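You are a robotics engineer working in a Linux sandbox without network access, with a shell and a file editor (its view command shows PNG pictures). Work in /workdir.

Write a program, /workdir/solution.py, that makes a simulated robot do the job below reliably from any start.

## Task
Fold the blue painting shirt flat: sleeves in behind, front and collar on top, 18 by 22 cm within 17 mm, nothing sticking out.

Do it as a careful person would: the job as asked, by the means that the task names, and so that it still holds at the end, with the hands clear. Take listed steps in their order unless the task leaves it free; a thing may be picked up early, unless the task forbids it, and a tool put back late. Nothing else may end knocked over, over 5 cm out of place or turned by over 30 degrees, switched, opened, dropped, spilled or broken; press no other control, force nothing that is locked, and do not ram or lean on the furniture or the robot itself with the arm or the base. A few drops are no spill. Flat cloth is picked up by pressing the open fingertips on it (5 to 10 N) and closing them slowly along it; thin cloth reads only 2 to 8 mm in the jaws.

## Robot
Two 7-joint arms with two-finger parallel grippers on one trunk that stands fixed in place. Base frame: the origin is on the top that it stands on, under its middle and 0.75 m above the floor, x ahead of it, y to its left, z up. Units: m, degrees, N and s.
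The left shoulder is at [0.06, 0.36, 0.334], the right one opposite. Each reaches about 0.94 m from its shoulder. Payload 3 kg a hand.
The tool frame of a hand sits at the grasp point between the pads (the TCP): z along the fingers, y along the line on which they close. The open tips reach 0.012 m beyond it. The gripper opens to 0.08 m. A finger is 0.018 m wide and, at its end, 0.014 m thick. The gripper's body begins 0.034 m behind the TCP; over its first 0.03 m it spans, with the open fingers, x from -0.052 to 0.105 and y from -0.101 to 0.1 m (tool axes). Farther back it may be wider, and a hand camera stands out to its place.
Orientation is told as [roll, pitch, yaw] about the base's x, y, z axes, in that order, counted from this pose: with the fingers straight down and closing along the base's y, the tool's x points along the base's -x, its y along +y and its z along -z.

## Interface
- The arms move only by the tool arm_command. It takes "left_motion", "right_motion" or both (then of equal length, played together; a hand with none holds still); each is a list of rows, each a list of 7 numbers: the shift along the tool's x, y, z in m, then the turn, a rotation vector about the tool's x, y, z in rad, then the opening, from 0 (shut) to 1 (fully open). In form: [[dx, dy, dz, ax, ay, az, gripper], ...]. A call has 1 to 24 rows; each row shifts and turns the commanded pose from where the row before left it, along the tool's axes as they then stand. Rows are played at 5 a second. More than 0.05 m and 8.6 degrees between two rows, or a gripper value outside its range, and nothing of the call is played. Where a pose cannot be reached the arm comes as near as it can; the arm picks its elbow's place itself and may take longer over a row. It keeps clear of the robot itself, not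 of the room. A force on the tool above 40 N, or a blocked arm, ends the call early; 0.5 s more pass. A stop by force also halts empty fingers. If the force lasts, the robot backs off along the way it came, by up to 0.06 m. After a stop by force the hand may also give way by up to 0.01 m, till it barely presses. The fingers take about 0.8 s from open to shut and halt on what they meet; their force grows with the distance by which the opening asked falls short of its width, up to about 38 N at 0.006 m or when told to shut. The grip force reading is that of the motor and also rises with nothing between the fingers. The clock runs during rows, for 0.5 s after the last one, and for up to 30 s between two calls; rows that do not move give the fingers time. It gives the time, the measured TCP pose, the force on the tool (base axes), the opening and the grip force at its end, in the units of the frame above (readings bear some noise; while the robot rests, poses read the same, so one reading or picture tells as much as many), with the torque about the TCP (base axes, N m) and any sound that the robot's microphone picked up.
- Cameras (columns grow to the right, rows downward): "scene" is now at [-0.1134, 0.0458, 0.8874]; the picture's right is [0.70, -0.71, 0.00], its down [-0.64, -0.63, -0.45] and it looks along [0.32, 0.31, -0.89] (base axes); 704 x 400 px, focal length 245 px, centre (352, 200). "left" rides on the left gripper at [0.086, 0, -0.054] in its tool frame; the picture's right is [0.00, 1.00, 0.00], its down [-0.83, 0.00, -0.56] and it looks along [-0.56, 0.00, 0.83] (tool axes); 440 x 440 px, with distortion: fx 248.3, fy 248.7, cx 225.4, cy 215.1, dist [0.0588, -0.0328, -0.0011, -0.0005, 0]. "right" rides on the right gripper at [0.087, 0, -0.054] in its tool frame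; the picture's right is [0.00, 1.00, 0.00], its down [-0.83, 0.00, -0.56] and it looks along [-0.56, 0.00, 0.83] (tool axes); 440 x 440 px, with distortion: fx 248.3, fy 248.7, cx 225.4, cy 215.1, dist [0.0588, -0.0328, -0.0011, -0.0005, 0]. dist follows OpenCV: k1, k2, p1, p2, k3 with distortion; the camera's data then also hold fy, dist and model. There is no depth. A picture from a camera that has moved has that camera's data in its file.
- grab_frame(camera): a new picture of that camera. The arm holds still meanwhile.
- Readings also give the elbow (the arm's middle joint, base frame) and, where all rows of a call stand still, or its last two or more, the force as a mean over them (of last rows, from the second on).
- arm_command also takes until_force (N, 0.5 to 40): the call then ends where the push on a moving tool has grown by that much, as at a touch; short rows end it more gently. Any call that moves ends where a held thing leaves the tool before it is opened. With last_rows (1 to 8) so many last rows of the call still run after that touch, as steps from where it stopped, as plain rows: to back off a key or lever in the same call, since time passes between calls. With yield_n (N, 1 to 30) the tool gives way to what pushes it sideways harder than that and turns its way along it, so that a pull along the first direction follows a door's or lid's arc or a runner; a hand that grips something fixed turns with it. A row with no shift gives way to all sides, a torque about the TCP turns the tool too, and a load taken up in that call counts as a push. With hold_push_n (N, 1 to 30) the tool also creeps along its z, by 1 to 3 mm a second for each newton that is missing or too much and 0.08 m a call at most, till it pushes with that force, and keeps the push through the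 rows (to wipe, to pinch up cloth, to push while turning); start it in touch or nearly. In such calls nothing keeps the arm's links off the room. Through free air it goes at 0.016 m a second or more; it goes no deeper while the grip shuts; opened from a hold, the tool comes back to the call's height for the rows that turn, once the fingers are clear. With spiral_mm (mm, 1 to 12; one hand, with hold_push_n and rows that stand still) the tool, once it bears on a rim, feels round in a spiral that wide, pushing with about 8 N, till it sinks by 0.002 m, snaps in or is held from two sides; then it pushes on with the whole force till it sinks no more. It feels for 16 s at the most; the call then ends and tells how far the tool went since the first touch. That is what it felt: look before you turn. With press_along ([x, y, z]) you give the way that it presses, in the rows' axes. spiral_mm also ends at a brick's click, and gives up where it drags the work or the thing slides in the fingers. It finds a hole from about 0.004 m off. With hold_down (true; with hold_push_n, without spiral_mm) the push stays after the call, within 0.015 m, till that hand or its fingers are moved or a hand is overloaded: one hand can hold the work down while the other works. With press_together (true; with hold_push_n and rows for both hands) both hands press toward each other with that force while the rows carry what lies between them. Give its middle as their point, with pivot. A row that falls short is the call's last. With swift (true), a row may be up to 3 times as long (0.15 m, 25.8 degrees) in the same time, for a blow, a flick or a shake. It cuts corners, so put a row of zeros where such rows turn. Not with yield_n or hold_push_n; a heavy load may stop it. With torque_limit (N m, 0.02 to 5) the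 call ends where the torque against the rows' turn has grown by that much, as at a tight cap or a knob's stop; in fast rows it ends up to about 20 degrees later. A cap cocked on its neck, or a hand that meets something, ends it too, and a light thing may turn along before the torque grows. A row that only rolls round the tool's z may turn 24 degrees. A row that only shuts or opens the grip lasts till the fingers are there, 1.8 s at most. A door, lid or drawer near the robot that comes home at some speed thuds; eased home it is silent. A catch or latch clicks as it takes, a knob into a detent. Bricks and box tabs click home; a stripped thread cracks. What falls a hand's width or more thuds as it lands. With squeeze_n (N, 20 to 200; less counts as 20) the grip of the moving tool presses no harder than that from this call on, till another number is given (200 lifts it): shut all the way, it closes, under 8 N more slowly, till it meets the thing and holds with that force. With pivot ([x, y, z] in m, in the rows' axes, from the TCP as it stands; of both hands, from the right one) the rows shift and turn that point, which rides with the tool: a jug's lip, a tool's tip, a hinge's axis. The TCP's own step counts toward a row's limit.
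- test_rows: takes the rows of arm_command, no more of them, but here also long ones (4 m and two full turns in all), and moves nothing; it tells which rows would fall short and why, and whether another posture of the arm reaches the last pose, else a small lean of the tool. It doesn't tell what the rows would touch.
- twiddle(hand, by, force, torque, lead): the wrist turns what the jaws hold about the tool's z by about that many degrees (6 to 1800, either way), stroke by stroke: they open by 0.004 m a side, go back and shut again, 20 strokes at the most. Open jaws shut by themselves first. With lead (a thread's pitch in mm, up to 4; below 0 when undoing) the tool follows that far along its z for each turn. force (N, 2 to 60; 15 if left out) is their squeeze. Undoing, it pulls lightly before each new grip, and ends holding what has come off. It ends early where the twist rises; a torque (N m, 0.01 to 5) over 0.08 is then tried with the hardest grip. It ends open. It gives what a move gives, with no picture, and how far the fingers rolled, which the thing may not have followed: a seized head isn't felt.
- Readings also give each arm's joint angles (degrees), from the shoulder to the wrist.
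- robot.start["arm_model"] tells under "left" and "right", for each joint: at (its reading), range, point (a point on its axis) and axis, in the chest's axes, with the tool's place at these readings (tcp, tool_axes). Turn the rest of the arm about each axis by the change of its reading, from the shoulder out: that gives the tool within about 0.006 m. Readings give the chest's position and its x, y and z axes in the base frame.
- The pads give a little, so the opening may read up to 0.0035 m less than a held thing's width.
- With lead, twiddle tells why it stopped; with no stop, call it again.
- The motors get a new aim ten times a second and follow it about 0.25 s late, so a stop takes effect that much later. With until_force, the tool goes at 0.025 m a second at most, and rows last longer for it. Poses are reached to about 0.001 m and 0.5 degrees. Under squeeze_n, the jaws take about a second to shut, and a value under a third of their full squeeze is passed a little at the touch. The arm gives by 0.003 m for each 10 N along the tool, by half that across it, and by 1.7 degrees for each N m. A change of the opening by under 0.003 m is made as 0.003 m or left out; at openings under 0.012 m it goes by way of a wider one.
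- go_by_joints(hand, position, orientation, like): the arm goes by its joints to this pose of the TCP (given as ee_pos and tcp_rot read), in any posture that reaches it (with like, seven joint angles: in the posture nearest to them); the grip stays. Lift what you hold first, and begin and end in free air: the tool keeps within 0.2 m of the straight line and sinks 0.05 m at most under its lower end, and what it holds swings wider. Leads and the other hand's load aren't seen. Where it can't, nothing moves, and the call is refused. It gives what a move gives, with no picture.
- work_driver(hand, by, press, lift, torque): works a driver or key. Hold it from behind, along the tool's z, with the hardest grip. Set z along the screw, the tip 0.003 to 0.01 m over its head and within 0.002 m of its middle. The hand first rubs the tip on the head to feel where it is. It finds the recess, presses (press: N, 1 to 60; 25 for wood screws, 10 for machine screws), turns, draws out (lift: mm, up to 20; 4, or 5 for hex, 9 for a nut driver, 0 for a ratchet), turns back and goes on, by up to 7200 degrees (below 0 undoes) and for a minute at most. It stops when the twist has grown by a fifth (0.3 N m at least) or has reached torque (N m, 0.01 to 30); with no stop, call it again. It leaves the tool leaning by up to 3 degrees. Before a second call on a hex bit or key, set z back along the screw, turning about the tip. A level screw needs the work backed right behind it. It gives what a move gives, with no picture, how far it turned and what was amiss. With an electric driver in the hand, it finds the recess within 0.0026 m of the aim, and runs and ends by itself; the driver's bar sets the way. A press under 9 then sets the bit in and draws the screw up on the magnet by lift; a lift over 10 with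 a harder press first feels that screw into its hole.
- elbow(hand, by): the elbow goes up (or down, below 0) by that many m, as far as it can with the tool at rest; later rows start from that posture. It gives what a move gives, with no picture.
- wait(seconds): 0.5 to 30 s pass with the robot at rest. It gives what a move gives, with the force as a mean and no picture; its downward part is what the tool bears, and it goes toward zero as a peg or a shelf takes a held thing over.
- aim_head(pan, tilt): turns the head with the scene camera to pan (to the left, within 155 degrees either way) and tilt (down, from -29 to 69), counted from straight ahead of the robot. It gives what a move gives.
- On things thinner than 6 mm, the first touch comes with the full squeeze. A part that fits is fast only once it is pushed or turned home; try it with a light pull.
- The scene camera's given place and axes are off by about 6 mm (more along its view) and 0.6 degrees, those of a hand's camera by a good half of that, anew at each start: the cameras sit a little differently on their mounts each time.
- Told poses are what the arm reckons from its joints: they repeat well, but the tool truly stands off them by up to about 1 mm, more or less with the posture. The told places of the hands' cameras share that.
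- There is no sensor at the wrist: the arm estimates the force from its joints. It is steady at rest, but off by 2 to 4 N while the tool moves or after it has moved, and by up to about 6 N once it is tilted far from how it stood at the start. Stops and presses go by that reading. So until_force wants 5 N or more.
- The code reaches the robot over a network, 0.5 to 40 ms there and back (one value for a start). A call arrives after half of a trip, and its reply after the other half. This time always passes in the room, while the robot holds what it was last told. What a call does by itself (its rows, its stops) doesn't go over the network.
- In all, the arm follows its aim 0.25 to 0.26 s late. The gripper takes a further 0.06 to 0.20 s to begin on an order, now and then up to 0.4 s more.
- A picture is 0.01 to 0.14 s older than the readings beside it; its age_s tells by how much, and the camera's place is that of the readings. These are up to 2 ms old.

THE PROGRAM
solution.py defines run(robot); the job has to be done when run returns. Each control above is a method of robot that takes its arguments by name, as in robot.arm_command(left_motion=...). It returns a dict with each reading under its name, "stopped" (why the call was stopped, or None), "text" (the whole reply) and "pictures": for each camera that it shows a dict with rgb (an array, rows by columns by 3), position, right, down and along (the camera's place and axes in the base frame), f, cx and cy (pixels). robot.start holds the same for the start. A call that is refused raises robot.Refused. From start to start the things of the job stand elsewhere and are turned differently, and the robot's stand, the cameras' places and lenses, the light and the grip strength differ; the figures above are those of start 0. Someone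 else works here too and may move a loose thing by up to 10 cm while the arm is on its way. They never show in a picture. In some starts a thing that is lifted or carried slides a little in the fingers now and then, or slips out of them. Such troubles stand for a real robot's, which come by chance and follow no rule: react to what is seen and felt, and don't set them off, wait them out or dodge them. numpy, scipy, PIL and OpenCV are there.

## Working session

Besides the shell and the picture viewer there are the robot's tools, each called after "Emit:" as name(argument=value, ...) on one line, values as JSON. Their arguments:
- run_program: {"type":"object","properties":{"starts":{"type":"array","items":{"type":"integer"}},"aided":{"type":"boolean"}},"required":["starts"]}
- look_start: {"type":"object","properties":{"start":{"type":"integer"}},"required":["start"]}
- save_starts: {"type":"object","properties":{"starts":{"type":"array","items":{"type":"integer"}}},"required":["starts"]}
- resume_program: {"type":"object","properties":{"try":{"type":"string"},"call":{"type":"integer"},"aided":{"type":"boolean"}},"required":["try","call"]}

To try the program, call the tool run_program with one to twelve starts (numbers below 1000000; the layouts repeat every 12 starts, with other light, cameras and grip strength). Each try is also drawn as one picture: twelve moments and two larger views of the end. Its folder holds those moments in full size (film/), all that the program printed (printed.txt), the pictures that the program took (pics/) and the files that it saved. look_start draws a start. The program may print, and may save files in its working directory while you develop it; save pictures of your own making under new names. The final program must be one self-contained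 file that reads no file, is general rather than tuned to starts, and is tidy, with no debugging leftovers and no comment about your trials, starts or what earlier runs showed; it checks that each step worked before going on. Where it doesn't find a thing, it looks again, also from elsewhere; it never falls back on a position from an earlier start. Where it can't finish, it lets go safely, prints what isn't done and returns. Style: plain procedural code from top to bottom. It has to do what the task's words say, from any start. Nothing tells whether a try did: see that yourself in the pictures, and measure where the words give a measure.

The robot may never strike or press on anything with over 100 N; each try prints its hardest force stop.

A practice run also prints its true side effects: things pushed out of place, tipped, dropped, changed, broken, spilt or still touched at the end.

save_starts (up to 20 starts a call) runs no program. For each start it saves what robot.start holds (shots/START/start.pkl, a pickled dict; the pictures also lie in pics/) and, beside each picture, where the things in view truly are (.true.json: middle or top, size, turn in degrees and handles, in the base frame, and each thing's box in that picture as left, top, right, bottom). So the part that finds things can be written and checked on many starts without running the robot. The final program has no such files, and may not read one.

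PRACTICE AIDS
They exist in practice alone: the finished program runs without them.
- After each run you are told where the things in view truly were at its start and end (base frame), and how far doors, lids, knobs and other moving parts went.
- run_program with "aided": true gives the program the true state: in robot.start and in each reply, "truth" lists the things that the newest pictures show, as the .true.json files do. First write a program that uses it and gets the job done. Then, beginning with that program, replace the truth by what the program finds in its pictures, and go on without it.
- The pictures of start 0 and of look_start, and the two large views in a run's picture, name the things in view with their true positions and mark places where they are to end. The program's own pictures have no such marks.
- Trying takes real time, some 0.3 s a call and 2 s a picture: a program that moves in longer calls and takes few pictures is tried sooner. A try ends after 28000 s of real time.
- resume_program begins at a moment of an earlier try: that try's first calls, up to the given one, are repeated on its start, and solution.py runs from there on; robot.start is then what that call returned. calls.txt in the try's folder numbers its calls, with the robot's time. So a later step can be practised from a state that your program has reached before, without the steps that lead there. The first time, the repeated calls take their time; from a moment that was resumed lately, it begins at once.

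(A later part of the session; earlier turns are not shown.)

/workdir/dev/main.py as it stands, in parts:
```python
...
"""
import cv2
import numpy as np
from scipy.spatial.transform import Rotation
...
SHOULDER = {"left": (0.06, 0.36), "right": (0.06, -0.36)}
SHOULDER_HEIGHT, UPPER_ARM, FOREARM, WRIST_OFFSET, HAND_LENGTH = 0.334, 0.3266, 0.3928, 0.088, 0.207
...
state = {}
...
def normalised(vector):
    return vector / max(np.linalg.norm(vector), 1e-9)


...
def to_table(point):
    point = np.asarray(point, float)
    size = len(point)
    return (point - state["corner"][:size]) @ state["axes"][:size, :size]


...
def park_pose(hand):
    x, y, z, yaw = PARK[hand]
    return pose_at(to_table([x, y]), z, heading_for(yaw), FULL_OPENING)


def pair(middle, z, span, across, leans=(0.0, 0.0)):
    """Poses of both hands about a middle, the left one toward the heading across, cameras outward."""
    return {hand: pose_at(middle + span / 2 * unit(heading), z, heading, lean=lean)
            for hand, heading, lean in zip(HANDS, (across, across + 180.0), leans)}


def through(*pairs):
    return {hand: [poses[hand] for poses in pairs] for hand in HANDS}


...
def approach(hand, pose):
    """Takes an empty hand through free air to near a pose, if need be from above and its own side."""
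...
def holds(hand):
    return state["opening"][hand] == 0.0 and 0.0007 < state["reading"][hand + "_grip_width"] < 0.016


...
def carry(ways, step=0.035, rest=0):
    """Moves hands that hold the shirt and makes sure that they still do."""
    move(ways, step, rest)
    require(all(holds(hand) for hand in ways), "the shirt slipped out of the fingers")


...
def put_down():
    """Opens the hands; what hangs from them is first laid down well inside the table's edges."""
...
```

```bash
cd /workdir && cat -n dev/main.py | sed -n 460,900p; cat dev/mk.sh; ls dev
```

```text
   460	
   461	
   462	def draw_apart():
   463	    """Takes empty hands that stand side by side up and away from each other."""
   464	    poses = {hand: pose_now(hand) for hand in HANDS}
   465	    apart = 0.055 * normalised(poses["left"][:2] - poses["right"][:2])
   466	    move({hand: [changed(pose, z=max(pose[2], 0.08)), in_free_air(hand, changed(pose, place=pose[:2] + sign * apart))]
   467	          for sign, (hand, pose) in zip((1, -1), poses.items())}, leeway=0.06)
   468	
   469	
   470	def survey():
   471	    """Looks at the whole shirt from above, with both hands empty."""
   472	    if span_now() < 0.22:
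   473	        draw_apart()
   474	    approach("right", park_pose("right"))
   475	    for place, height in (((0.34, 0.07), 0.48), ((0.34, -0.02), 0.58), ((0.42, 0.12), 0.58)):
   476	        go_to("left", view_pose(place, height))
   477	        shirt = cloth_on_table(picture("left"))
   478	        if shirt and shirt["whole"]:
   479	            break
   480	    shirt = shirt or cloth_on_table(picture("scene"))
   481	    require(shirt, "the shirt is not to be seen")
   482	    return shirt
   483	
   484	
   485	# ---------------------------------------------------------------- spreading the shirt out
   486	
   487	def tip_toward(outline, direction):
   488	    reach = outline @ direction
   489	    return outline[reach > reach.max() - 0.001].mean(axis=0)
   490	
   491	
   492	def take_tip(hand, shirt, tip, misses):
   493	    """Pinches a tip of the shirt after a close look at it, deeper after each miss; tells whether the hand holds it."""
   494	    inside = shirt["inside"]
   495	    outward = normalised(tip - inside[np.linalg.norm(inside - tip, axis=1) < 0.035].mean(axis=0))
   496	    inset = (TIP_INSET + 0.005 * misses) * outward
   497	    pose = tip_pose(hand, tip - inset, heading_of(outward))
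   498	    require(pose is not None, "a tip of the shirt is out of reach")
   499	    go_to(hand, changed(pose, place=pose[:2] - 0.0012 * pose[4] * unit(pose[3]), z=0.10))
   500	    close = cloth_on_table(picture(hand))
   501	    near = close["outline"][np.linalg.norm(close["outline"] - tip, axis=1) < 0.035] if close else []
   502	    if len(near) and np.linalg.norm(tip_toward(near, outward) - tip) < 0.025:
   503	        return pinch({hand: changed(pose, place=tip_toward(near, outward) - inset)})
   504	    # Either the shirt has been moved, or the tip stands off the table and the look from above holds good.
   505	    return misses > 0 and pinch({hand: pose})
   506	
   507	
   508	def tips_for_left_hand(shirt, wanted):
   509	    """The corners of the shirt's hull within reach: first those that stand out most, or lie by a wanted place."""
   510	    hull = cv2.convexHull((shirt["outline"] / PIXEL).astype(np.float32))
   511	    tips = [tip for tip in cv2.approxPolyDP(hull, 6, True)[:, 0].astype(float) * PIXEL
   512	            if tip[1] > 0.015 and np.linalg.norm(tip - pose_now("right")[:2]) > 0.15
   513	            and tip_pose("left", tip, 0.0) is not None]
   514	    if wanted is None:
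   515	        return sorted(tips, key=lambda tip: -np.linalg.norm(tip - shirt["inside"].mean(axis=0)))
   516	    return sorted(tips, key=lambda tip: np.linalg.norm(tip - wanted))
   517	
   518	
   519	def take_first_tip(shirt, wanted):
   520	    for attempt in range(6):
   521	        tips = tips_for_left_hand(shirt, wanted)
   522	        require(tips, "no tip of the shirt is within reach")
   523	        if take_tip("left", shirt, tips[attempt // 3 % len(tips)], attempt % 3):
   524	            return
   525	        shirt = survey()
   526	    raise RuntimeError("the shirt could not be picked up")
   527	
   528	
   529	def trail_from_left_hand():
   530	    """Lets the shirt hang from the left hand and lays it out in a line, far end first."""
   531	    move({"right": [park_pose("right")]})
   532	    now = pose_now("left")
   533	    over = np.clip(now[:2], (0.2, 0.15), (0.42, 0.19))
   534	    carry({"left": [changed(now, z=0.08), changed(now, place=over, z=0.45)]}, step=0.045)
   535	    swing("left", pose_at((0.15, 0.19), 0.56, -20, lean=-18))
   536	    carry({"left": [pose_at((0.16, 0.19), 0.53, -20, lean=-15), pose_at((0.54, 0.02), 0.11, -20, lean=15)]})
   537	
   538	
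   539	def take_far_end(view, heading):
   540	    """Takes the end that lies farthest toward a heading with the right hand, while the left keeps its hold."""
   541	    for misses in range(3):
   542	        go_to("right", view)
   543	        shirt = cloth_on_table(picture("right"))
   544	        require(shirt, "the shirt's far end is not to be seen")
   545	        on_table = shirt["outline"][shirt["outline"][:, 1] > 0.012]
   546	        require(len(on_table), "the shirt's far end hangs over the table's edge")
   547	        if take_tip("right", shirt, tip_toward(on_table, unit(heading)), misses):
   548	            return
   549	    raise RuntimeError("the shirt's far end could not be picked up")
   550	
   551	
   552	def hold_up():
   553	    """Holds the shirt up before the head's camera, taut between the hands, and tells how it hangs."""
   554	    middle, across = to_table([0.35, -0.01]), heading_for(-90.0)
   555	    raised = {hand: changed(pose_now(hand), z=max(pose_now(hand)[2], 0.11)) for hand in HANDS}
   556	    carry(through(raised, pair(middle, 0.52, np.clip(span_now(), 0.24, 0.42), across)), step=0.04)
   557	    command(rows_through(through(pair(middle, 0.52, SHIRT_SPAN, across)), 0.012), until_force=5)
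   558	    carry(through(pair(middle, 0.52, span_now() - 0.012, across)), rest=2)
   559	    return cloth_between_hands()
   560	
   561	
   562	def hangs_by_sleeves(hanging):
   563	    """Whether the lower half of the hanging shirt is as wide as its body, from top to bottom."""
   564	    inside = hanging["inside"]
   565	    rows = (inside[np.abs(inside[:, 1] - share * hanging["depth"]) < 0.002, 0] for share in (0.5, 0.65, 0.82))
   566	    return all(len(row) and -0.04 < np.ptp(row) - SHIRT_WIDTH < 0.03 for row in rows)
   567	
   568	
   569	def shows_front(hanging):
   570	    middle = hanging["span"] / 2
   571	    return area_within(hanging["pale"], (middle - 0.06, 0.04), (middle + 0.06, 0.22)) > 0.0008
   572	
   573	
   574	def lay_out_lower_edge(hanging):
   575	    """Lays the lowest part of the held shirt flat by the free edge, and the rest behind it."""
   576	    span, depth = hanging["span"], np.clip(hanging["depth"], 0.22, 0.47)
   577	    u, leans = 0.105 + max(span, 0.44) / 2, (20, 20)
   578	    carry(through(pair((u, 0.05), depth + 0.05, span, 0, leans)), rest=2)
   579	    carry(through(pair((u, 0.06), depth, span, 0, leans), pair((u, 0.10), depth - 0.02, span, 0, leans),
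   580	                  pair((u - 0.01, 0.20), depth - 0.13, max(span - 0.04, 0.23), 0, leans),
   581	                  pair((u - 0.02, 0.21), 0.07, max(span - 0.1, 0.23), 0, (10, 10))))
   582	
   583	
   584	def sags_by_right_hand(hanging):
   585	    """Whether the shirt hangs lowest near the right hand, as it does when that hand holds a corner of the hem."""
   586	    return hanging["span"] > 0.41 and tip_toward(hanging["outline"], unit(90))[0] < hanging["span"] / 2
   587	
   588	
   589	def front_strip(shirt):
   590	    """The longest unbroken strip of cloth along the side toward the free edge, without a sleeve that lies by it."""
   591	    offsets = shirt["outline"] - shirt["inside"].mean(axis=0)
   592	    point, along = fit_line(shirt["outline"][(offsets[:, 1] < 0) & (np.abs(offsets[:, 0]) < 0.11)])
   593	    across = heading_of(along * np.sign(along[0]))
   594	    strip = shirt["inside"][(shirt["inside"] - point) @ unit(across + 90) < 0.02]
   595	    strip = strip[np.argsort(strip[:, 0])]
   596	    return max(np.split(strip, np.flatnonzero(np.diff(strip[:, 0]) > 0.004) + 1), key=len)
   597	
   598	
   599	def open_hem(shirt):
   600	    """The middle, width and heading of the edge that faces the table's free edge, or None if it is not like a hem."""
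   601	    left, right = (tip_toward(front_strip(shirt), unit(heading)) for heading in (-60, -120))
   602	    width, across = np.linalg.norm(left - right), heading_of(left - right)
   603	    if -0.05 < width - SHIRT_WIDTH < 0.02 and abs(across) < 20:
   604	        return (left + right) / 2, width, across
   605	    return None
   606	
   607	
   608	def lay_out_hem(shirt):
   609	    """Regrasps the shirt till it hangs by its sleeves with the front to the robot, and lays its hem out.
   610	
   611	    Held by a sleeve and the hem's opposite corner, the shirt's lowest tip is the other sleeve.
   612	    Held by both sleeves with its back to the robot, the left hand has to take the right hand's sleeve.
   613	    """
   614	    wanted = None
   615	    while time_is_left():
   616	        take_first_tip(shirt, wanted)
   617	        trail_from_left_hand()
   618	        take_far_end(view_pose((0.22, 0.14), 0.30), 170)
   619	        hanging = hold_up()
   620	        lay_out_lower_edge(hanging)
   621	        if not hangs_by_sleeves(hanging) and sags_by_right_hand(hanging):
   622	            let_go("right")
   623	            take_far_end(view_pose((0.24, 0.08), 0.32), -105)
   624	            hanging = hold_up()
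   625	            lay_out_lower_edge(hanging)
   626	        held = {hand: pose_now(hand)[:2] for hand in HANDS}
   627	        let_go(*HANDS)
   628	        shirt = survey()
   629	        if not hangs_by_sleeves(hanging):
   630	            wanted = tip_toward(shirt["outline"], unit(-90))
   631	        elif shows_front(hanging) and open_hem(shirt):
   632	            return shirt
   633	        else:
   634	            wanted = held["left" if shows_front(hanging) else "right"]
   635	    raise RuntimeError("the sleeves were not found")
   636	
   637	
   638	def take_hem(shirt):
   639	    """Pinches both corners of the hem, deeper after each miss."""
   640	    for inset in (0.008, 0.012, 0.016):
   641	        require(open_hem(shirt), "the hem does not lie open")
   642	        middle, width, across = open_hem(shirt)
   643	        middle = middle + inset * unit(across + 90)
   644	        poses = {hand: changed(pose, opening=EDGE_OPENING)
   645	                 for hand, pose in pair(middle, 0.014, width - 0.028, across, (12, 0)).items()}
   646	        for hand in HANDS:
   647	            approach(hand, poses[hand])
   648	        if pinch(poses):
   649	            return middle, across
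   650	        shirt = survey()
   651	    raise RuntimeError("the hem could not be picked up")
   652	
   653	
   654	def lay_flat(middle, across):
   655	    """Lifts the shirt by its hem and draws it down flat on its front, with the hem toward the wall."""
   656	    span, start = SHIRT_WIDTH - 0.032, np.array([0.36, 0.21])
   657	    turns = [pair(middle + share * (start - middle), 0.47, span, across + share * (-90 - across), (0, 22 * share))
   658	             for share in (0.33, 0.67, 1.0)]
   659	    carry(through(pair(middle, 0.05, span_now(), across, (12, 0)),
   660	                  pair(middle + (0, 0.06), 0.40, span, across), *turns), step=0.04)
   661	    for hand in HANDS:
   662	        swing(hand, turns[-1][hand])
   663	    way = [(0.36, 0.47, 22), (0.5, 0.46, 22), (0.5, 0.425, 22), (0.48, 0.39, 22), (0.3, 0.21, 32), (0.115, 0.032, 15)]
   664	    carry(through(*(pair((u, start[1]), z, span, -90, (0, lean)) for u, z, lean in way)), step=0.048)
   665	    let_go(*HANDS)
   666	
   667	
   668	# ---------------------------------------------------------------- folding
   669	
   670	def lengthwise(shirt):
   671	    """The shirt in its own frame, or None: s runs from the hem to the collar, t from its far side to its near one."""
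   672	    outline = shirt["outline"]
   673	    lowest = np.percentile(outline[:, 0], 5)
   674	    band = outline[(outline[:, 0] > lowest + 0.04) & (outline[:, 0] < lowest + 0.22)]
   675	    if len(band) < 300:
   676	        return None
   677	    (far, along), (near, along_near) = (fit_line(band[sign * (band[:, 1] - band[:, 1].mean()) >= 0])
   678	                                        for sign in (-1, 1))
   679	    heading, near_heading = (heading_of(line * np.sign(line[0])) for line in (along, along_near))
   680	    if abs(heading) > 8 or abs(near_heading - heading) > 9:
   681	        return None
   682	    axes = np.array([unit(heading), unit(heading + 90)])
   683	    width, local = (near - far) @ axes[1], (outline - far) @ axes.T
   684	    hem = local[(local[:, 0] < 0) & (np.abs(local[:, 1] - width / 2) < 0.4 * width), 0]
   685	    if len(hem) == 0:
   686	        return None
   687	    origin = far + np.median(hem) * axes[0]
   688	    lying = {name: (shirt[name] - origin) @ axes.T for name in ("outline", "inside", "pale")}
   689	    return dict(lying, origin=origin, axes=axes, heading=heading, width=width, length=lying["outline"][:, 0].max())
   690	
   691	
   692	def place_on(lying, s, t):
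   693	    return lying["origin"] + np.array([s, t]) @ lying["axes"]
   694	
   695	
   696	def edge_at(lying, axis, value, sign):
   697	    """How far the shirt reaches, one way or the other, where its s (axis 0) or t (axis 1) has this value."""
   698	    inside = lying["inside"]
   699	    reach = inside[np.abs(inside[:, axis] - value) < 0.004, 1 - axis]
   700	    require(len(reach), "the shirt does not lie as it should")
   701	    return sign * (sign * reach).max()
   702	
   703	
   704	def side_spots(lying, sign, middle, limit, deeper):
   705	    """Where to pinch a side, as s and t: the right hand by the hem, the left one high on the sleeve."""
   706	    upper = lying["inside"][lying["inside"][:, 0] > 0.33]
   707	    t = middle + sign * min((sign * (upper[:, 1] - middle)).max() - 0.012, limit) - sign * deeper
   708	    return {"left": np.array([edge_at(lying, 1, t - sign * 0.012, 1) - 0.022, t]),
   709	            "right": np.array([0.018, edge_at(lying, 0, 0.025, sign) - sign * (EDGE_INSET + deeper)])}
   710	
   711	
   712	def arc_over(starts, ends):
   713	    """Carries both hands over from their starts to their ends, and lets go there."""
   714	    ways = {}
   715	    for hand in HANDS:
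   716	        stretch = ends[hand] - starts[hand]
   717	        ways[hand] = [changed(pose_now(hand), place=starts[hand] + (1 - np.cos(angle)) / 2 * stretch,
   718	                              z=0.02 + 0.009 * angle / np.pi + 0.4 * np.linalg.norm(stretch) * np.sin(angle))
   719	                      for angle in np.linspace(0, np.pi, 9)[1:]]
   720	    carry(ways, step=0.03)
   721	    let_go(*HANDS)
   722	
   723	
   724	def fold_far_side(lying, deeper):
   725	    """Draws the shirt by its far side to where the rest can be reached, and folds that side over."""
   726	    middle = lying["width"] / 2
   727	    spots = side_spots(lying, -1, middle, min(0.2, place_on(lying, 0.35, middle)[1] - 0.024), deeper)
   728	    poses = {hand: pose_at(place_on(lying, *spots[hand]), 0.016, lying["heading"], EDGE_OPENING) for hand in HANDS}
   729	    for hand in HANDS:
   730	        approach(hand, poses[hand])
   731	    require(pinch(poses), "the far side could not be picked up")
   732	    crease, origin = middle - STRIP_WIDTH / 2, np.array([0.088, 0.115 - middle])
   733	    held = {hand: spots[hand] + (0, EDGE_OPENING / 2) for hand in HANDS}
   734	    starts = {hand: origin + held[hand] for hand in HANDS}
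   735	    carry({hand: [changed(pose_now(hand), z=0.024), pose_at(starts[hand], 0.024, 0)] for hand in HANDS}, step=0.015)
   736	    arc_over(starts, {hand: origin + (held[hand][0], 2 * crease - held[hand][1]) for hand in HANDS})
   737	
   738	
   739	def fold_near_side(lying, deeper):
   740	    """Folds the near side over; the slack makes up for what each pinch gathers and for how far it rolls back."""
   741	    spots = side_spots(lying, 1, STRIP_WIDTH / 2, 0.205, deeper)
   742	    poses = {hand: pose_at(place_on(lying, *spots[hand]), 0.016, lying["heading"] + turn, EDGE_OPENING)
   743	             for hand, turn in zip(HANDS, (-160, 0))}
   744	    go_to("right", changed(poses["right"], z=0.1))
   745	    approach("left", poses["left"])
   746	    require(pinch(poses), "the near side could not be picked up")
   747	    held = {hand: spots[hand] - (0, EDGE_OPENING / 2) for hand in HANDS}
   748	    arc_over({hand: place_on(lying, *held[hand]) for hand in HANDS},
   749	             {hand: place_on(lying, held[hand][0], 2 * STRIP_WIDTH + slack - held[hand][1])
   750	              for hand, slack in zip(HANDS, (0.03, -0.01 if deeper else 0.006))})
   751	
   752	
   753	def brush_collar_down(lying):
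   754	    """Strokes each shoulder toward the hem with one fingertip, which turns over an edge that stands up."""
   755	    hem = place_on(lying, 0.0, lying["width"] / 2)[0]
   756	    ways = {}
   757	    for hand, sign in zip(HANDS, (-1, 1)):
   758	        now = pose_now(hand)
   759	        ways[hand] = [pose_at((max(hem + s, 0.135), now[1]), z, now[3], FULL_OPENING, roll=sign * 8)
   760	                      for s, z in ((0.16, 0.09), (0.15, 0.05), (0.11, 0.047), (0.065, 0.047), (0.05, 0.1))]
   761	    move(ways, step=0.02)
   762	
   763	
   764	def fold_in_half(lying, deeper):
   765	    """Takes the shoulders over to the hem, on a way that keeps the lifted part hanging straight down."""
   766	    sides = {sign: edge_at(lying, 0, 0.39, sign) for sign in (-1, 1)}
   767	    askew = sum(edge_at(lying, 0, 0.05, sign) - sides[sign] for sign in sides) / 2
   768	    poses, ways = {}, {}
   769	    for hand, sign, aside in (("left", -1, (-0.18, -0.08)), ("right", 1, (-0.04, 0.08))):
   770	        t = sides[sign] - sign * 0.014
   771	        s = edge_at(lying, 1, t, 1) - 0.022 - deeper
   772	        heading = lying["heading"] + sign * 90
   773	        # The roll makes the outer fingertip bear on the collar, though the inner one stands on more layers.
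   774	        poses[hand] = pose_at(place_on(lying, s, t), 0.018, heading, 0.028, roll=-sign * 5)
   775	        approach(hand, changed(poses[hand], place=poses[hand][:2] + aside))
   776	        held = s - 0.012
   777	        stretch = 2 * held - lying["length"] - 0.002
   778	        ways[hand] = [pose_at(place_on(lying, held - share * stretch, t + share * askew), z + rise * stretch,
   779	                              heading, lean=-10 * tilt, roll=sign * 20 * tilt)
   780	                      for share, rise, z, tilt in ((0.02, 0.06, 0.02, 0), (0.42, 0.45, 0.02, 1),
   781	                                                   (0.58, 0.45, 0.02, 1), (1.0, 0.0, 0.033, 0))]
   782	        ways[hand][-1][0] = max(ways[hand][-1][0], 0.112)
   783	    require(pinch(poses), "the shoulders could not be picked up")
   784	    carry(ways, step=0.025)
   785	    let_go(*HANDS)
   786	    brush_collar_down(lying)
   787	
   788	
   789	# ---------------------------------------------------------------- checking
   790	
   791	def box_of(shirt):
   792	    """The least rectangle round the shirt: its middle, its width and length, and how far bits stick out each way."""
   793	    middle, _, angle = cv2.minAreaRect((shirt["outline"] / PIXEL).astype(np.float32))
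   794	    local = shirt["inside"] @ np.array([unit(angle), unit(angle + 90)]).T
   795	    local = local[:, np.argsort(np.ptp(local, axis=0))]
   796	    proud = []
   797	    for axis in (0, 1):
   798	        bands = np.floor(local[:, 1 - axis] / 0.005)
   799	        reaches = np.array([[(sign * local[bands == band, axis]).max() for band in np.unique(bands)]
   800	                            for sign in (-1, 1)])
   801	        proud.append((reaches.max(axis=1) - np.percentile(reaches, 70, axis=1)).max())
   802	    return np.array(middle) * PIXEL, np.ptp(local, axis=0), proud
   803	
   804	
   805	def is_folded():
   806	    """Looks closely at the bundle: it has its size, nothing sticks out and the print lies on top."""
   807	    go_to("left", view_pose((0.23, 0.1), 0.42))
   808	    shirt = cloth_on_table(picture("left"), 0.012)
   809	    if not shirt:
   810	        return False
   811	    middle, size, proud = box_of(shirt)
   812	    return (np.abs(size - FOLDED_SIZE).max() < TOLERANCE - 0.004 and max(proud) < 0.012
   813	            and area_of(shirt["inside"]) > 0.7 * size.prod()
   814	            and area_within(shirt["pale"], middle - (0.1, 0.07), middle + (0.1, 0.07)) > 0.003)
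   815	
   816	
   817	def lies_as(stage, shirt):
   818	    """Whether the shirt lies as it should at a stage, within the reach of the next one."""
   819	    if stage == FOLDED:
   820	        return area_of(shirt["inside"]) < 0.05 and is_folded()
   821	    lying = lengthwise(shirt)
   822	    widths = {FLAT: (0.3, 0.34), ONE_SIDE_IN: (0.228, 0.272), BOTH_SIDES_IN: (0.16, 0.195)}[stage]
   823	    if not (lying and widths[0] < lying["width"] < widths[1] and abs(lying["length"] - SHIRT_LENGTH) < 0.025
   824	            and 0.055 < lying["origin"][0] < 0.125 and 0.01 < lying["origin"][1] < 0.09):
   825	        return False
   826	    low, high = (0.03, 0.02), (0.35, lying["width"] - 0.02)
   827	    if area_within(lying["pale"], low, high) > 0.0005:
   828	        return False
   829	    if stage == FLAT:
   830	        return area_of(lying["inside"]) > 0.128
   831	    if stage == ONE_SIDE_IN:
   832	        return lying["outline"][:, 1].min() > -0.01
   833	    _, size, proud = box_of(shirt)
   834	    return abs(size[0] - FOLDED_SIZE[0]) < TOLERANCE - 0.003 and proud[0] < 0.012
   835	
   836	
   837	def stage_reached(aim, shirt):
   838	    """The stage aimed at if the shirt lies so, else the one before it if it still lies so, else a heap."""
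   839	    for stage in (aim, aim - 1):
   840	        if stage > HEAP and lies_as(stage, shirt):
   841	            return stage
   842	    return HEAP
   843	
   844	
   845	# ---------------------------------------------------------------- the job
   846	
   847	def advance(stage, shirt, misses):
   848	    """Takes the shirt a stage further; after a miss it is pinched a little deeper."""
   849	    if stage == HEAP:
   850	        lay_flat(*take_hem(lay_out_hem(shirt)))
   851	    else:
   852	        fold = {FLAT: fold_far_side, ONE_SIDE_IN: fold_near_side, BOTH_SIDES_IN: fold_in_half}[stage]
   853	        fold(lengthwise(shirt), 0.003 * misses)
   854	
   855	
   856	def fold_shirt():
   857	    """Looks at the shirt and takes it a stage further till it is folded; a spoilt fold is begun anew."""
   858	    aim, misses = HEAP, 0
   859	    for _ in range(MOST_STEPS):
   860	        try:
   861	            put_down()
   862	            shirt = survey()
   863	            stage = stage_reached(aim, shirt)
   864	            if stage == FOLDED:
   865	                return True
   866	            misses = misses + 1 if stage == aim - 1 else 0
   867	            if misses > 3:
   868	                stage, misses = HEAP, 0
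   869	            if stage == HEAP and not time_is_left():
   870	                break
   871	            aim = stage + 1
   872	            advance(stage, shirt, misses)
   873	        except (RuntimeError, state["robot"].Refused) as trouble:
   874	            print("Trying again:", trouble)
   875	    return False
   876	
   877	
   878	def run(robot):
   879	    state.update(robot=robot, reading=robot.start, opening={hand: FULL_OPENING for hand in HANDS})
   880	    try:
   881	        find_table()
   882	        if fold_shirt():
   883	            print("The shirt is folded.")
   884	            return
   885	        print("Not done: the shirt is not folded as asked.")
   886	        put_down()
   887	    except (RuntimeError, robot.Refused) as trouble:
   888	        print("Not done: the shirt is not folded as asked;", trouble)
   889	        command({hand: [[0, 0, 0, 0, 0, 0, 0.4]] * 4 for hand in HANDS})
#!/bin/sh
cd /workdir; cat dev/main.py dev/dbg.py > solution.py; for f in "$@"; do cat dev/$f.py >> solution.py; done; python -c "import solution"; date
cast.py
cast2.py
cmp.py
core.py
dbg.py
e1.py
e2.py
force.py
grip.py
hang.py
hang2.py
hang3.py
hang4.py
hemtest.py
lib0.py
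main.py
main_032.py
main_036.py
main_037.py
missed.py
mk.sh
mkres.py
ms.py
odd.py
offline.py
par.py
pin.py
pv.py
rel.py
resume.py
rv.py
sh.py
short.py
sq.py
steps.py
story.py
tab.py
tail.py
tv.py
twist.py
vis.py
w3.py
wid.py
x1.py
```

```bash
cd /workdir && cat dev/twist.py dev/force.py dev/dbg.py dev/short.py; ls runs | tail -30
```

```text
def run(robot):
    state.update(robot=robot, reading=robot.start, opening={hand: FULL_OPENING for hand in HANDS})
    find_table()
    corner, heading = state['corner'][:2].copy(), state['heading']
    rng = np.random.default_rng(1)
    span = SHIRT_WIDTH - 0.032
    out = {}
    P = lambda way: through(*(pair((u, 0.21), z, span, -90, (0, lean)) for u, z, lean in way))
    J = lambda h: '%d,%d,%d' % tuple(state['reading'][h + '_joint angles'][:3])
    for k in range(6):
        for least in (0.32, 0.35):
            set_table(corner + rng.normal(0, 0.003, 2), heading + rng.normal(0, 0.4))
            top = pair(np.array([0.36, 0.21]), 0.47, span, -90, (0, 22))
            lean = np.degrees(np.arcsin(np.clip((least - (to_table(SHOULDER['right'])[1] - 0.354)) / HAND_LENGTH, 0, 0.53)))
            try:
                move(through(pair(np.array([0.25, 0.21]), 0.2, span, -90, (0, 22))), leeway=1) if out else approach('left', top['left'])
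                for hand in HANDS: swing(hand, top[hand])
                way = [(0.36, 0.47, 22), (0.5, 0.46, 22), (0.5, 0.425, 22), (0.48, 0.39, 22), (0.3, 0.21, lean), (0.115, 0.032, 15)]
                move(P(way), step=0.048, leeway=1); note = J('left') + '/' + J('right')
            except Exception as e:
                note = 'E' + repr(e)[:12]
            out.setdefault(least, ['%d' % lean]).append(note)
    for t in out: _print(t, '  '.join(out[t]))
TIME_LIMIT = 900
_stage2 = stage_reached
def stage_reached(aim, shirt):
    r = _stage2(aim, shirt)
    if 'k' not in state:
        state['k'] = int(np.asarray(state['robot'].start['pictures']['scene']['rgb']).sum()) % 4 + 1
    if r == state['k'] and state['reading']['clock'] < 500:
        state['k'] = state['k'] % 4 + 1
        EVENTS.append('FORCED'); print('PLAN forced restart')
        return HEAP
    return r


import time, traceback
T0 = time.time()
_print = print
_log = open('log.txt', 'w')
EVENTS = []
def print(*a):
    _print(*a, file=_log, flush=True)
    if str(a[0]).startswith(('Not done', 'Trying', 'The shirt', 'FAIL', 'FINAL')): _print(*[str(x)[:110] for x in a])
def arm(h):
    x = state['reading']
    return '| %s %s F%s w%.1f g%.0f J%s e%.2f' % (h[0], ' '.join('%.3f' % v for v in pose_now(h)[:3]) + ' %.0f' % pose_now(h)[3], np.round(x[h + '_wrist_force']).astype(int), 1000 * x[h + '_grip_width'], x[h + '_grip_force'], np.round(x[h + '_joint angles'][:6]).astype(int), to_table(x[h + '_elbow'])[0])
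_command = command
def command(rows, **options):
    r = _command(rows, **options)
    x = state['reading']
    far = [l[40:200] for l in x['text'].split('\n') if 'out of reach' in l]
    print('%5.1f/%3.0f n=%d %s' % (x['clock'], time.time() - T0, len(next(iter(rows.values()))), ','.join(options)), *[arm(h) for h in rows], '' if 'as was asked' in (r or '') else (r or '')[:200], *(['SHORT'] + far if far else []))
    return r
def picture(camera):
    r = state['robot'].grab_frame(camera=camera)
    for t in r.get('truth', []):
        if 'shirt' in t['name'] and 'axes' in state:
            c = np.array(t['corners'])[:, :2]
            print('      truth', camera, [np.round(to_table(p), 3).tolist() for p in t['own_corners'] + [t['neck']]], np.round([np.linalg.norm(c[0] - c[1]), np.linalg.norm(c[1] - c[2])], 3), t['lies_open'], t['top_z'])
            state['truth'] = t
    return r['pictures'][camera]
_set_table = set_table
def set_table(corner, heading):
    print('TABLE', list(map(float, corner)), heading)
    _set_table(corner, heading)
_swing = swing
def swing(hand, pose):
    try:
        _swing(hand, pose)
    except Exception as e:
        print('SWING FAILED', hand, np.round(pose, 3).tolist(), repr(e), *[arm(h) for h in HANDS])
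        raise
    print('%5.1f/%3.0f swing' % (state['reading']['clock'], time.time() - T0), arm(hand), state['reading']['stopped'] or '')
_stage_reached = stage_reached
def stage_reached(aim, shirt):
    l = lengthwise(shirt)
    r = _stage_reached(aim, shirt)
    print('STAGE', aim, '->', r, 'area %.4f' % area_of(shirt['inside']), l and {k: np.round(v, 3).tolist() for k, v in l.items() if k in ('origin', 'heading', 'width', 'length')})
    EVENTS.append(r)
    return r
_box_of = box_of
def box_of(shirt):
    r = _box_of(shirt)
    print('BOX', np.round(r[1], 4), np.round(r[2], 4), 'pale %.4f' % area_of(shirt['pale']))
    state['box'] = r
    return r
_hold_up = hold_up
def hold_up():
    h = _hold_up()
    print('HANG span %.3f depth %.3f area %.3f mid %.3f' % (h['span'], h['depth'], area_of(h['inside']), h['inside'][:, 0].mean() - h['span'] / 2), hangs_by_sleeves(h), shows_front(h))
    EVENTS.append(('S' if hangs_by_sleeves(h) else 'd' if h['span'] > 0.41 else 'o') + ('f' if shows_front(h) else ''))
    return h
_pinch = pinch
def pinch(poses):
    r = _pinch(poses)
    if not r: EVENTS.append('miss'); print('MISS')
    return r
_advance = advance
def advance(stage, shirt, misses):
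    try:
        _advance(stage, shirt, misses)
    except Exception as e:
        print('ERROR', repr(e), [f.name for f in traceback.extract_tb(e.__traceback__)][1:])
        raise
_run = run
def run(robot):
    try:
        _run(robot)
    except Exception as e:
        print(traceback.format_exc())
        print('FAIL', repr(e))
    print('FINAL', ' '.join(map(str, EVENTS)), np.round(state.get('box', [0, 0])[1], 3), state.get('truth', {}).get('top_z'))
TIME_LIMIT = 200
MOST_STEPS = 10
037_start75
037_start76
038_start77
038_start78
038_start79
038_start80
038_start81
038_start82
038_start83
038_start84
038_start85
038_start86
038_start87
038_start88
042_start81
042_start84
042_start85
042_start86
042_start88
043_start81
043_start84
043_start85
043_start88
044_start81
044_start84
044_start85
045_start81
045_start84
045_start85
045_start87
```

```bash
cd /workdir && tail -60 runs/038_start83/log.txt | cut -c1-260; cat runs/038_start83/printed.txt | tail -20
```

```text
557.5/3094 n=3  | l 0.468 0.210 0.070 0 F[-1  0 -1] w30.2 g0 J[ 38   7  15 158   0  25] e0.69 | r 0.306 0.068 0.099 239 F[-1  1  0] w23.7 g0 J[ 97  45 -55 114  51  48] e0.47  SHORT r as the arm can: row 1 (row 1: the arm would meet the other arm; short by 0.01
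Trying again: a hand fell short of its aim
558.2/3098 n=3  | l 0.468 0.210 0.070 0 F[-1  0 -1] w30.2 g0 J[ 38   7  15 158   0  25] e0.69 | r 0.306 0.068 0.099 239 F[-1  1  0] w23.7 g0 J[ 97  45 -55 114  51  48] e0.47  SHORT r as the arm can: row 1 (row 1: the arm would meet the other arm; short by 0.01
Trying again: a hand fell short of its aim
559.0/3101 n=3  | l 0.468 0.210 0.070 0 F[-1  0 -1] w30.2 g0 J[ 38   7  15 158   0  25] e0.69 | r 0.306 0.068 0.099 239 F[-1  1  0] w23.7 g0 J[ 97  45 -55 114  51  48] e0.47  SHORT r as the arm can: row 1 (row 1: the arm would meet the other arm; short by 0.01
Trying again: a hand fell short of its aim
559.7/3105 n=3  | l 0.468 0.210 0.070 0 F[-1  0 -1] w30.2 g0 J[ 38   7  15 158   0  25] e0.69 | r 0.306 0.068 0.099 239 F[-1  2  0] w23.7 g0 J[ 97  45 -55 114  51  48] e0.47  SHORT r as the arm can: row 1 (row 1: the arm would meet the other arm; short by 0.01
Trying again: a hand fell short of its aim
560.4/3108 n=3  | l 0.468 0.210 0.070 0 F[-1  0 -1] w30.2 g0 J[ 38   7  15 158   0  25] e0.69 | r 0.306 0.068 0.099 239 F[-1  1  0] w23.7 g0 J[ 97  45 -55 114  51  48] e0.47  SHORT r as the arm can: row 1 (row 1: the arm would meet the other arm; short by 0.01
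Trying again: a hand fell short of its aim
561.1/3112 n=3  | l 0.468 0.210 0.070 0 F[-1  0 -1] w30.2 g0 J[ 38   7  15 158   0  25] e0.69 | r 0.306 0.068 0.099 239 F[-1  1  0] w23.7 g0 J[ 97  45 -55 114  51  48] e0.47  SHORT r as the arm can: row 1 (row 1: the arm would meet the other arm; short by 0.01
Trying again: a hand fell short of its aim
561.8/3116 n=3  | l 0.468 0.210 0.070 0 F[-1  0 -1] w30.2 g0 J[ 38   7  15 158   0  25] e0.69 | r 0.306 0.068 0.099 239 F[-1  1  0] w23.7 g0 J[ 97  45 -55 114  51  48] e0.47  SHORT r as the arm can: row 1 (row 1: the arm would meet the other arm; short by 0.01
Trying again: a hand fell short of its aim
562.5/3120 n=3  | l 0.468 0.210 0.070 0 F[-1  0 -1] w30.2 g0 J[ 38   7  15 158   0  25] e0.69 | r 0.306 0.068 0.099 239 F[-1  1  0] w23.7 g0 J[ 97  45 -55 114  51  48] e0.47  SHORT r as the arm can: row 1 (row 1: the arm would meet the other arm; short by 0.01
Trying again: a hand fell short of its aim
563.2/3124 n=3  | l 0.468 0.210 0.070 0 F[-1  0 -1] w30.2 g0 J[ 38   7  15 158   0  25] e0.69 | r 0.306 0.068 0.099 239 F[-1  1  0] w23.7 g0 J[ 97  45 -55 114  51  48] e0.47  SHORT r as the arm can: row 1 (row 1: the arm would meet the other arm; short by 0.01
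Trying again: a hand fell short of its aim
563.9/3127 n=3  | l 0.468 0.210 0.070 0 F[-1  0 -1] w30.2 g0 J[ 38   7  15 158   0  25] e0.69 | r 0.306 0.068 0.099 239 F[-1  1  0] w23.7 g0 J[ 97  45 -55 114  51  48] e0.47  SHORT r as the arm can: row 1 (row 1: the arm would meet the other arm; short by 0.01
Trying again: a hand fell short of its aim
564.6/3131 n=3  | l 0.468 0.210 0.070 0 F[-1  0 -1] w30.2 g0 J[ 38   7  15 158   0  25] e0.69 | r 0.306 0.068 0.099 239 F[-1  1  0] w23.7 g0 J[ 97  45 -55 114  51  48] e0.47  SHORT r as the arm can: row 1 (row 1: the arm would meet the other arm; short by 0.01
Trying again: a hand fell short of its aim
565.4/3135 n=3  | l 0.468 0.210 0.070 0 F[-1  0 -1] w30.2 g0 J[ 38   7  15 158   0  25] e0.69 | r 0.306 0.068 0.099 239 F[-1  1  0] w23.7 g0 J[ 97  45 -55 114  51  48] e0.47  SHORT r as the arm can: row 1 (row 1: the arm would meet the other arm; short by 0.01
Trying again: a hand fell short of its aim
566.1/3139 n=3  | l 0.468 0.210 0.070 0 F[-1  0 -1] w30.2 g0 J[ 38   7  15 158   0  25] e0.69 | r 0.306 0.068 0.099 239 F[-1  1  0] w23.7 g0 J[ 97  45 -55 114  51  48] e0.47  SHORT r as the arm can: row 1 (row 1: the arm would meet the other arm; short by 0.01
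Trying again: a hand fell short of its aim
566.8/3142 n=3  | l 0.468 0.210 0.070 0 F[-1  0 -1] w30.2 g0 J[ 38   7  15 158   0  25] e0.69 | r 0.306 0.068 0.099 239 F[-1  1  0] w23.7 g0 J[ 97  45 -55 114  51  48] e0.47  SHORT r as the arm can: row 1 (row 1: the arm would meet the other arm; short by 0.01
Trying again: a hand fell short of its aim
567.5/3146 n=3  | l 0.468 0.210 0.070 0 F[-1  0 -1] w30.2 g0 J[ 38   7  15 158   0  25] e0.69 | r 0.306 0.068 0.099 239 F[-1  1  0] w23.7 g0 J[ 97  45 -55 114  51  48] e0.47  SHORT r as the arm can: row 1 (row 1: the arm would meet the other arm; short by 0.01
Trying again: a hand fell short of its aim
568.2/3149 n=3  | l 0.468 0.210 0.070 0 F[-1  0 -1] w30.2 g0 J[ 38   7  15 158   0  25] e0.69 | r 0.306 0.068 0.099 239 F[-1  1  0] w23.7 g0 J[ 97  45 -55 114  51  48] e0.47  SHORT r as the arm can: row 1 (row 1: the arm would meet the other arm; short by 0.01
Trying again: a hand fell short of its aim
568.9/3153 n=3  | l 0.468 0.210 0.070 0 F[-1  0 -1] w30.2 g0 J[ 38   7  15 158   0  25] e0.69 | r 0.306 0.068 0.099 239 F[-1  1  0] w23.7 g0 J[ 97  45 -55 114  51  48] e0.47  SHORT r as the arm can: row 1 (row 1: the arm would meet the other arm; short by 0.01
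Trying again: a hand fell short of its aim
569.6/3157 n=3  | l 0.468 0.210 0.070 0 F[-1  0 -1] w30.2 g0 J[ 38   7  15 158   0  25] e0.69 | r 0.306 0.068 0.099 239 F[-1  1  0] w23.7 g0 J[ 97  45 -55 114  51  48] e0.47  SHORT r as the arm can: row 1 (row 1: the arm would meet the other arm; short by 0.01
Trying again: a hand fell short of its aim
570.3/3161 n=3  | l 0.468 0.210 0.070 0 F[-1  0 -1] w30.2 g0 J[ 38   7  15 158   0  25] e0.69 | r 0.306 0.068 0.099 239 F[-1  1  0] w23.7 g0 J[ 97  45 -55 114  51  48] e0.47  SHORT r as the arm can: row 1 (row 1: the arm would meet the other arm; short by 0.01
Trying again: a hand fell short of its aim
571.0/3164 n=3  | l 0.468 0.210 0.070 0 F[-1  0 -1] w30.2 g0 J[ 38   7  15 158   0  25] e0.69 | r 0.306 0.068 0.099 239 F[-1  1  0] w23.7 g0 J[ 97  45 -55 114  51  48] e0.47  SHORT r as the arm can: row 1 (row 1: the arm would meet the other arm; short by 0.01
Trying again: a hand fell short of its aim
571.8/3168 n=3  | l 0.468 0.210 0.070 0 F[-1  0 -1] w30.2 g0 J[ 38   7  15 158   0  25] e0.69 | r 0.306 0.068 0.099 239 F[-1  1  0] w23.7 g0 J[ 97  45 -55 114  51  48] e0.47  SHORT r as the arm can: row 1 (row 1: the arm would meet the other arm; short by 0.01
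Trying again: a hand fell short of its aim
572.5/3172 n=3  | l 0.468 0.210 0.070 0 F[-1  0 -1] w30.2 g0 J[ 38   7  15 158   0  25] e0.69 | r 0.306 0.068 0.099 239 F[-1  1  0] w23.7 g0 J[ 97  45 -55 114  51  48] e0.47  SHORT r as the arm can: row 1 (row 1: the arm would meet the other arm; short by 0.01
Trying again: a hand fell short of its aim
573.2/3176 n=3  | l 0.468 0.210 0.070 0 F[-1  0 -1] w30.2 g0 J[ 38   7  15 158   0  25] e0.69 | r 0.306 0.068 0.099 239 F[-1  1  0] w23.7 g0 J[ 97  45 -55 114  51  48] e0.47  SHORT r as the arm can: row 1 (row 1: the arm would meet the other arm; short by 0.01
Trying again: a hand fell short of its aim
573.9/3180 n=3  | l 0.468 0.210 0.070 0 F[-1  0 -1] w30.2 g0 J[ 38   7  15 158   0  25] e0.69 | r 0.306 0.068 0.099 239 F[-1  1  0] w23.7 g0 J[ 97  45 -55 114  51  48] e0.47  SHORT r as the arm can: row 1 (row 1: the arm would meet the other arm; short by 0.01
Trying again: a hand fell short of its aim
574.6/3185 n=3  | l 0.468 0.210 0.070 0 F[-1  0 -1] w30.2 g0 J[ 38   7  15 158   0  25] e0.69 | r 0.306 0.068 0.099 239 F[-1  1  0] w23.7 g0 J[ 97  45 -55 114  51  48] e0.47  SHORT r as the arm can: row 1 (row 1: the arm would meet the other arm; short by 0.01
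Trying again: a hand fell short of its aim
575.3/3189 n=3  | l 0.468 0.210 0.070 0 F[-1  0 -1] w30.2 g0 J[ 38   7  15 158   0  25] e0.69 | r 0.306 0.068 0.099 239 F[-1  1  0] w23.7 g0 J[ 97  45 -55 114  51  48] e0.47  SHORT r as the arm can: row 1 (row 1: the arm would meet the other arm; short by 0.01
Trying again: a hand fell short of its aim
576.0/3193 n=3  | l 0.468 0.210 0.070 0 F[-1  0 -1] w30.2 g0 J[ 38   7  15 158   0  25] e0.69 | r 0.306 0.068 0.099 239 F[-1  1  0] w23.7 g0 J[ 97  45 -55 114  51  48] e0.47  SHORT r as the arm can: row 1 (row 1: the arm would meet the other arm; short by 0.01
Trying again: a hand fell short of its aim
576.8/3196 n=3  | l 0.468 0.210 0.070 0 F[-1  0 -1] w30.2 g0 J[ 38   7  15 158   0  25] e0.69 | r 0.306 0.068 0.099 239 F[-1  1  0] w23.7 g0 J[ 97  45 -55 114  51  48] e0.47  SHORT r as the arm can: row 1 (row 1: the arm would meet the other arm; short by 0.01
Trying again: a hand fell short of its aim
577.5/3200 n=3  | l 0.468 0.210 0.070 0 F[-1  0 -1] w30.2 g0 J[ 38   7  15 158   0  25] e0.69 | r 0.306 0.068 0.099 239 F[-1  1  0] w23.7 g0 J[ 97  45 -55 114  51  48] e0.47  SHORT r as the arm can: row 1 (row 1: the arm would meet the other arm; short by 0.01
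Trying again: a hand fell short of its aim
Not done: the shirt is not folded as asked.
FINAL 0 Sf 1 2 3 4 FORCED miss o miss miss 0 S df [0.179 0.211] 0.068
Trying again: a hand fell short of its aim
Trying again: a hand fell short of its aim
Trying again: a hand fell short of its aim
Trying again: a hand fell short of its aim
Trying again: a hand fell short of its aim
Trying again: a hand fell short of its aim
Trying again: a hand fell short of its aim
Trying again: a hand fell short of its aim
Trying again: a hand fell short of its aim
Trying again: a hand fell short of its aim
Trying again: a hand fell short of its aim
Trying again: a hand fell short of its aim
Trying again: a hand fell short of its aim
Trying again: a hand fell short of its aim
Trying again: a hand fell short of its aim
Trying again: a hand fell short of its aim
Trying again: a hand fell short of its aim
Trying again: a hand fell short of its aim
Not done: the shirt is not folded as asked.
FINAL 0 Sf 1 2 3 4 FORCED miss o miss miss 0 S df [0.179 0.211] 0.068
```

```bash
cd /workdir && cat dev/resume.py dev/mkres.py; grep -n "TABLE" runs/038_start83/log.txt; grep -n "Trying\|ERROR\|SWING" runs/038_start83/log.txt | head -8 | cut -c1-300; wc -l runs/038_start83/calls.txt; tail -62 runs/038_start83/calls.txt | head -12 | cut -c1-200
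```

```text
TABLES = {('028_start12', 186.8): [0.7331072152503844, -0.10418426457161485, 134.98594565138174], ('028_start13', 239.2): [0.7260199666837102, -0.1019958975879112, 135.06874799888354], ('028_start14', 190.5): [0.7386427532963977, -0.1064215653508828, 135.1550133734427], ('028_start15', 193.2): [0.7063166272273431, -0.13631664196918147, 135.00000482967317], ('028_start16', 193.0): [0.6637613214436463, -0.17380855027851652, 134.9648641262306], ('028_start17', 188.7): [0.7023407034805776, -0.13982850211614728, 134.65530173775386], ('028_start18', 193.6): [0.7396800940315547, -0.10424960177764198, 135.24385335008205], ('028_start20', 224.1): [0.7403819253587047, -0.09702055428444564, 135.18707288892992], ('028_start21', 192.1): [0.7371371398300451, -0.09972244414798606, 135.31171105668545], ('028_start22', 192.9): [0.7355360017407323, -0.10374806699762223, 134.79743342868957], ('028_start23', 189.7): [0.7364219294049723, -0.09985685283441385, 135.07757181674555]}
AIM = 3
def begin(robot):
    state.update(robot=robot, reading=robot.start, opening={hand: 0.03 for hand in HANDS})
    key = min(TABLES, key=lambda k: abs(k[1] - robot.start['clock']))
    print('RESUMED', key, robot.start['clock'])
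    state['try'] = key[0]
    set_table(np.array(TABLES[key][:2]), TABLES[key][2])
def _run(robot):
    begin(robot)
    aim = AIM
    for _ in range(STEPS):
        shirt = survey()
        stage = stage_reached(aim, shirt)
        if stage == FOLDED or _ == STEPS - 1: return
        aim = stage + 1
        try:
            advance(stage, shirt)
        except RuntimeError:
            put_down()
STEPS = 2
"""mkres.py RUN 'STAGE 3 -> 3' aim -> dev/resume.py and the call numbers"""
import sys,glob,re
run,tag,aim=sys.argv[1],sys.argv[2],int(sys.argv[3])
tables={}
for d in sorted(glob.glob(f'/workdir/runs/{run}_*'),key=lambda d:int(d.split('start')[-1])):
    L=open(d+'/log.txt').read().split('\n')
    idx=[i for i,l in enumerate(L) if l.startswith(tag)]
    if not idx: continue
    t=[l for l in L if l.startswith('TABLE')][-1]
    v=[float(x) for x in re.findall(r'-?\d+\.\d+(?:e-?\d+)?',t)]
    i=idx[0]
    while not re.match(r'\s*\d+\.\d/',L[i]): i-=1
    clock=float(L[i].split('/')[0])
    calls=[l.split() for l in open(d+'/calls.txt') if l[0].isdigit()]
    c=min((c for c in calls if c[3]!='grab_frame'),key=lambda c:abs(float(c[1])-clock))
    tables[(d.split('/')[-1],clock)]=v
    print(d.split('/')[-1],'call',c[0],clock)
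open('/workdir/dev/resume.py','w').write(f'''
TABLES = {tables!r}
AIM = {aim}
def begin(robot):
    state.update(robot=robot, reading=robot.start, opening={{hand: 0.03 for hand in HANDS}})
    key = min(TABLES, key=lambda k: abs(k[1] - robot.start['clock']))
    print('RESUMED', key, robot.start['clock'])
    state['try'] = key[0]
    set_table(np.array(TABLES[key][:2]), TABLES[key][2])
def _run(robot):
    begin(robot)
    aim = AIM
    for _ in range(STEPS):
        shirt = survey()
        stage = stage_reached(aim, shirt)
        if stage == FOLDED or _ == STEPS - 1: return
        aim = stage + 1
        try:
            advance(stage, shirt, 0)
        except RuntimeError:
            put_down()
STEPS = {5-aim}
''')
1:TABLE [0.0, 0.0] 180.0
4:TABLE [0.7289297301099347, -0.09014345188452134] 135.28791492589497
7:TABLE [0.744640861545809, -0.1035153440489465] 135.5942560259695
194:ERROR RuntimeError('the shirt slipped out of the fingers') ['advance', 'lay_out_hem', 'hold_up', 'hold_up', 'carry', 'require']
195:Trying again: the shirt slipped out of the fingers
264:SWING FAILED right [0.306, 0.068, 0.15, 239.222, 0.0, 0.0, 0.024] Refused('it found no way there; nothing moved') | l 0.468 0.210 0.071 -0 F[-1  0  0] w2.2 g31 J[ 38   7  15 158   0  25] e0.69 | r 0.240 0.038 0.227 90 F[ 1 -1  0] w29.7 g0 J[ 42  45  -2  65  -2 104] e0.29
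270:ERROR RuntimeError('a hand fell short of its aim') ['advance', 'lay_out_hem', 'take_far_end', 'take_tip', 'pinch', 'pinch', 'move', 'require']
271:Trying again: a hand fell short of its aim
273:Trying again: a hand fell short of its aim
275:Trying again: a hand fell short of its aim
277:Trying again: a hand fell short of its aim
302 runs/038_start83/calls.txt
241 526.5 s arm_command
242 529.4 s go_by_joints
243 529.5 s grab_frame
244 533.6 s go_by_joints
245 536.4 s arm_command
246 537.7 s arm_command
247 537.7 s grab_frame
248 538.4 s arm_command
249 539.8 s arm_command
250 540.5 s arm_command
251 541.2 s arm_command
252 541.9 s arm_command
```

```bash
cd /workdir && cp dev/main.py dev/main_045.py && python - <<'EOF'
p='dev/main.py'
s=open(p).read()
def rep(a,b):
    global s
    assert s.count(a)==1,(s.count(a),a)
    s=s.replace(a,b)

rep('''    way = [(0.36, 0.47, 22), (0.5, 0.46, 22), (0.5, 0.425, 22), (0.48, 0.39, 22), (0.3, 0.21, 32), (0.115, 0.032, 15)]
    carry(through(*(pair((u, start[1]), z, span, -90, (0, lean)) for u, z, lean in way)), step=0.048)
''','''    # The right hand leans so that its wrist passes its own shoulder with room to spare.
    room = to_table(SHOULDER["right"])[1] - start[1] - span / 2
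    dodge = np.degrees(np.arcsin(np.clip((0.33 - room) / HAND_LENGTH, 0, 0.53)))
    way = [(0.36, 0.47, 22), (0.5, 0.46, 22), (0.5, 0.425, 22), (0.48, 0.39, 22), (0.3, 0.21, dodge),
           (0.115, 0.032, 15)]
    carry(through(*(pair((u, start[1]), z, span, -90, (0, lean)) for u, z, lean in way)), step=0.048)
''')
rep('''hanging["span"] > 0.41 and''','''hanging["span"] > 0.46 and''')
rep('''    inside = shirt["inside"]
    outward = normalised(tip - inside[np.linalg.norm(inside - tip, axis=1) < 0.035].mean(axis=0))
''','''    inside = shirt["inside"]
    tip = shirt["outline"][np.argmin(np.linalg.norm(shirt["outline"] - tip, axis=1))]
    outward = normalised(tip - inside[np.linalg.norm(inside - tip, axis=1) < 0.035].mean(axis=0))
''')
rep('''def fold_shirt():
''','''def clear_hands():
    """Puts the shirt down and takes the hands away one by one, each as far as the other lets it."""
    troubles = RuntimeError, state["robot"].Refused
    with suppress(*troubles):
        put_down()
    for hand in ("right", "left", "right"):
        with suppress(*troubles):
            if not holds(hand):
                approach(hand, park_pose(hand))


def fold_shirt():
''')
rep('''import cv2
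''','''from contextlib import suppress

import cv2
''')
open(p,'w').write(s)
EOF
sed -n '/^def clear_hands/,$p' dev/main.py
```

```text
def clear_hands():
    """Puts the shirt down and takes the hands away one by one, each as far as the other lets it."""
    troubles = RuntimeError, state["robot"].Refused
    with suppress(*troubles):
        put_down()
    for hand in ("right", "left", "right"):
        with suppress(*troubles):
            if not holds(hand):
                approach(hand, park_pose(hand))


def fold_shirt():
    """Looks at the shirt and takes it a stage further till it is folded; a spoilt fold is begun anew."""
    aim, misses = HEAP, 0
    for _ in range(MOST_STEPS):
        try:
            put_down()
            shirt = survey()
            stage = stage_reached(aim, shirt)
            if stage == FOLDED:
                return True
            misses = misses + 1 if stage == aim - 1 else 0
            if misses > 3:
                stage, misses = HEAP, 0
            if stage == HEAP and not time_is_left():
                break
            aim = stage + 1
            advance(stage, shirt, misses)
        except (RuntimeError, state["robot"].Refused) as trouble:
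            print("Trying again:", trouble)
    return False


def run(robot):
    state.update(robot=robot, reading=robot.start, opening={hand: FULL_OPENING for hand in HANDS})
    try:
        find_table()
        if fold_shirt():
            print("The shirt is folded.")
            return
        print("Not done: the shirt is not folded as asked.")
        put_down()
    except (RuntimeError, robot.Refused) as trouble:
        print("Not done: the shirt is not folded as asked;", trouble)
        command({hand: [[0, 0, 0, 0, 0, 0, 0.4]] * 4 for hand in HANDS})
```

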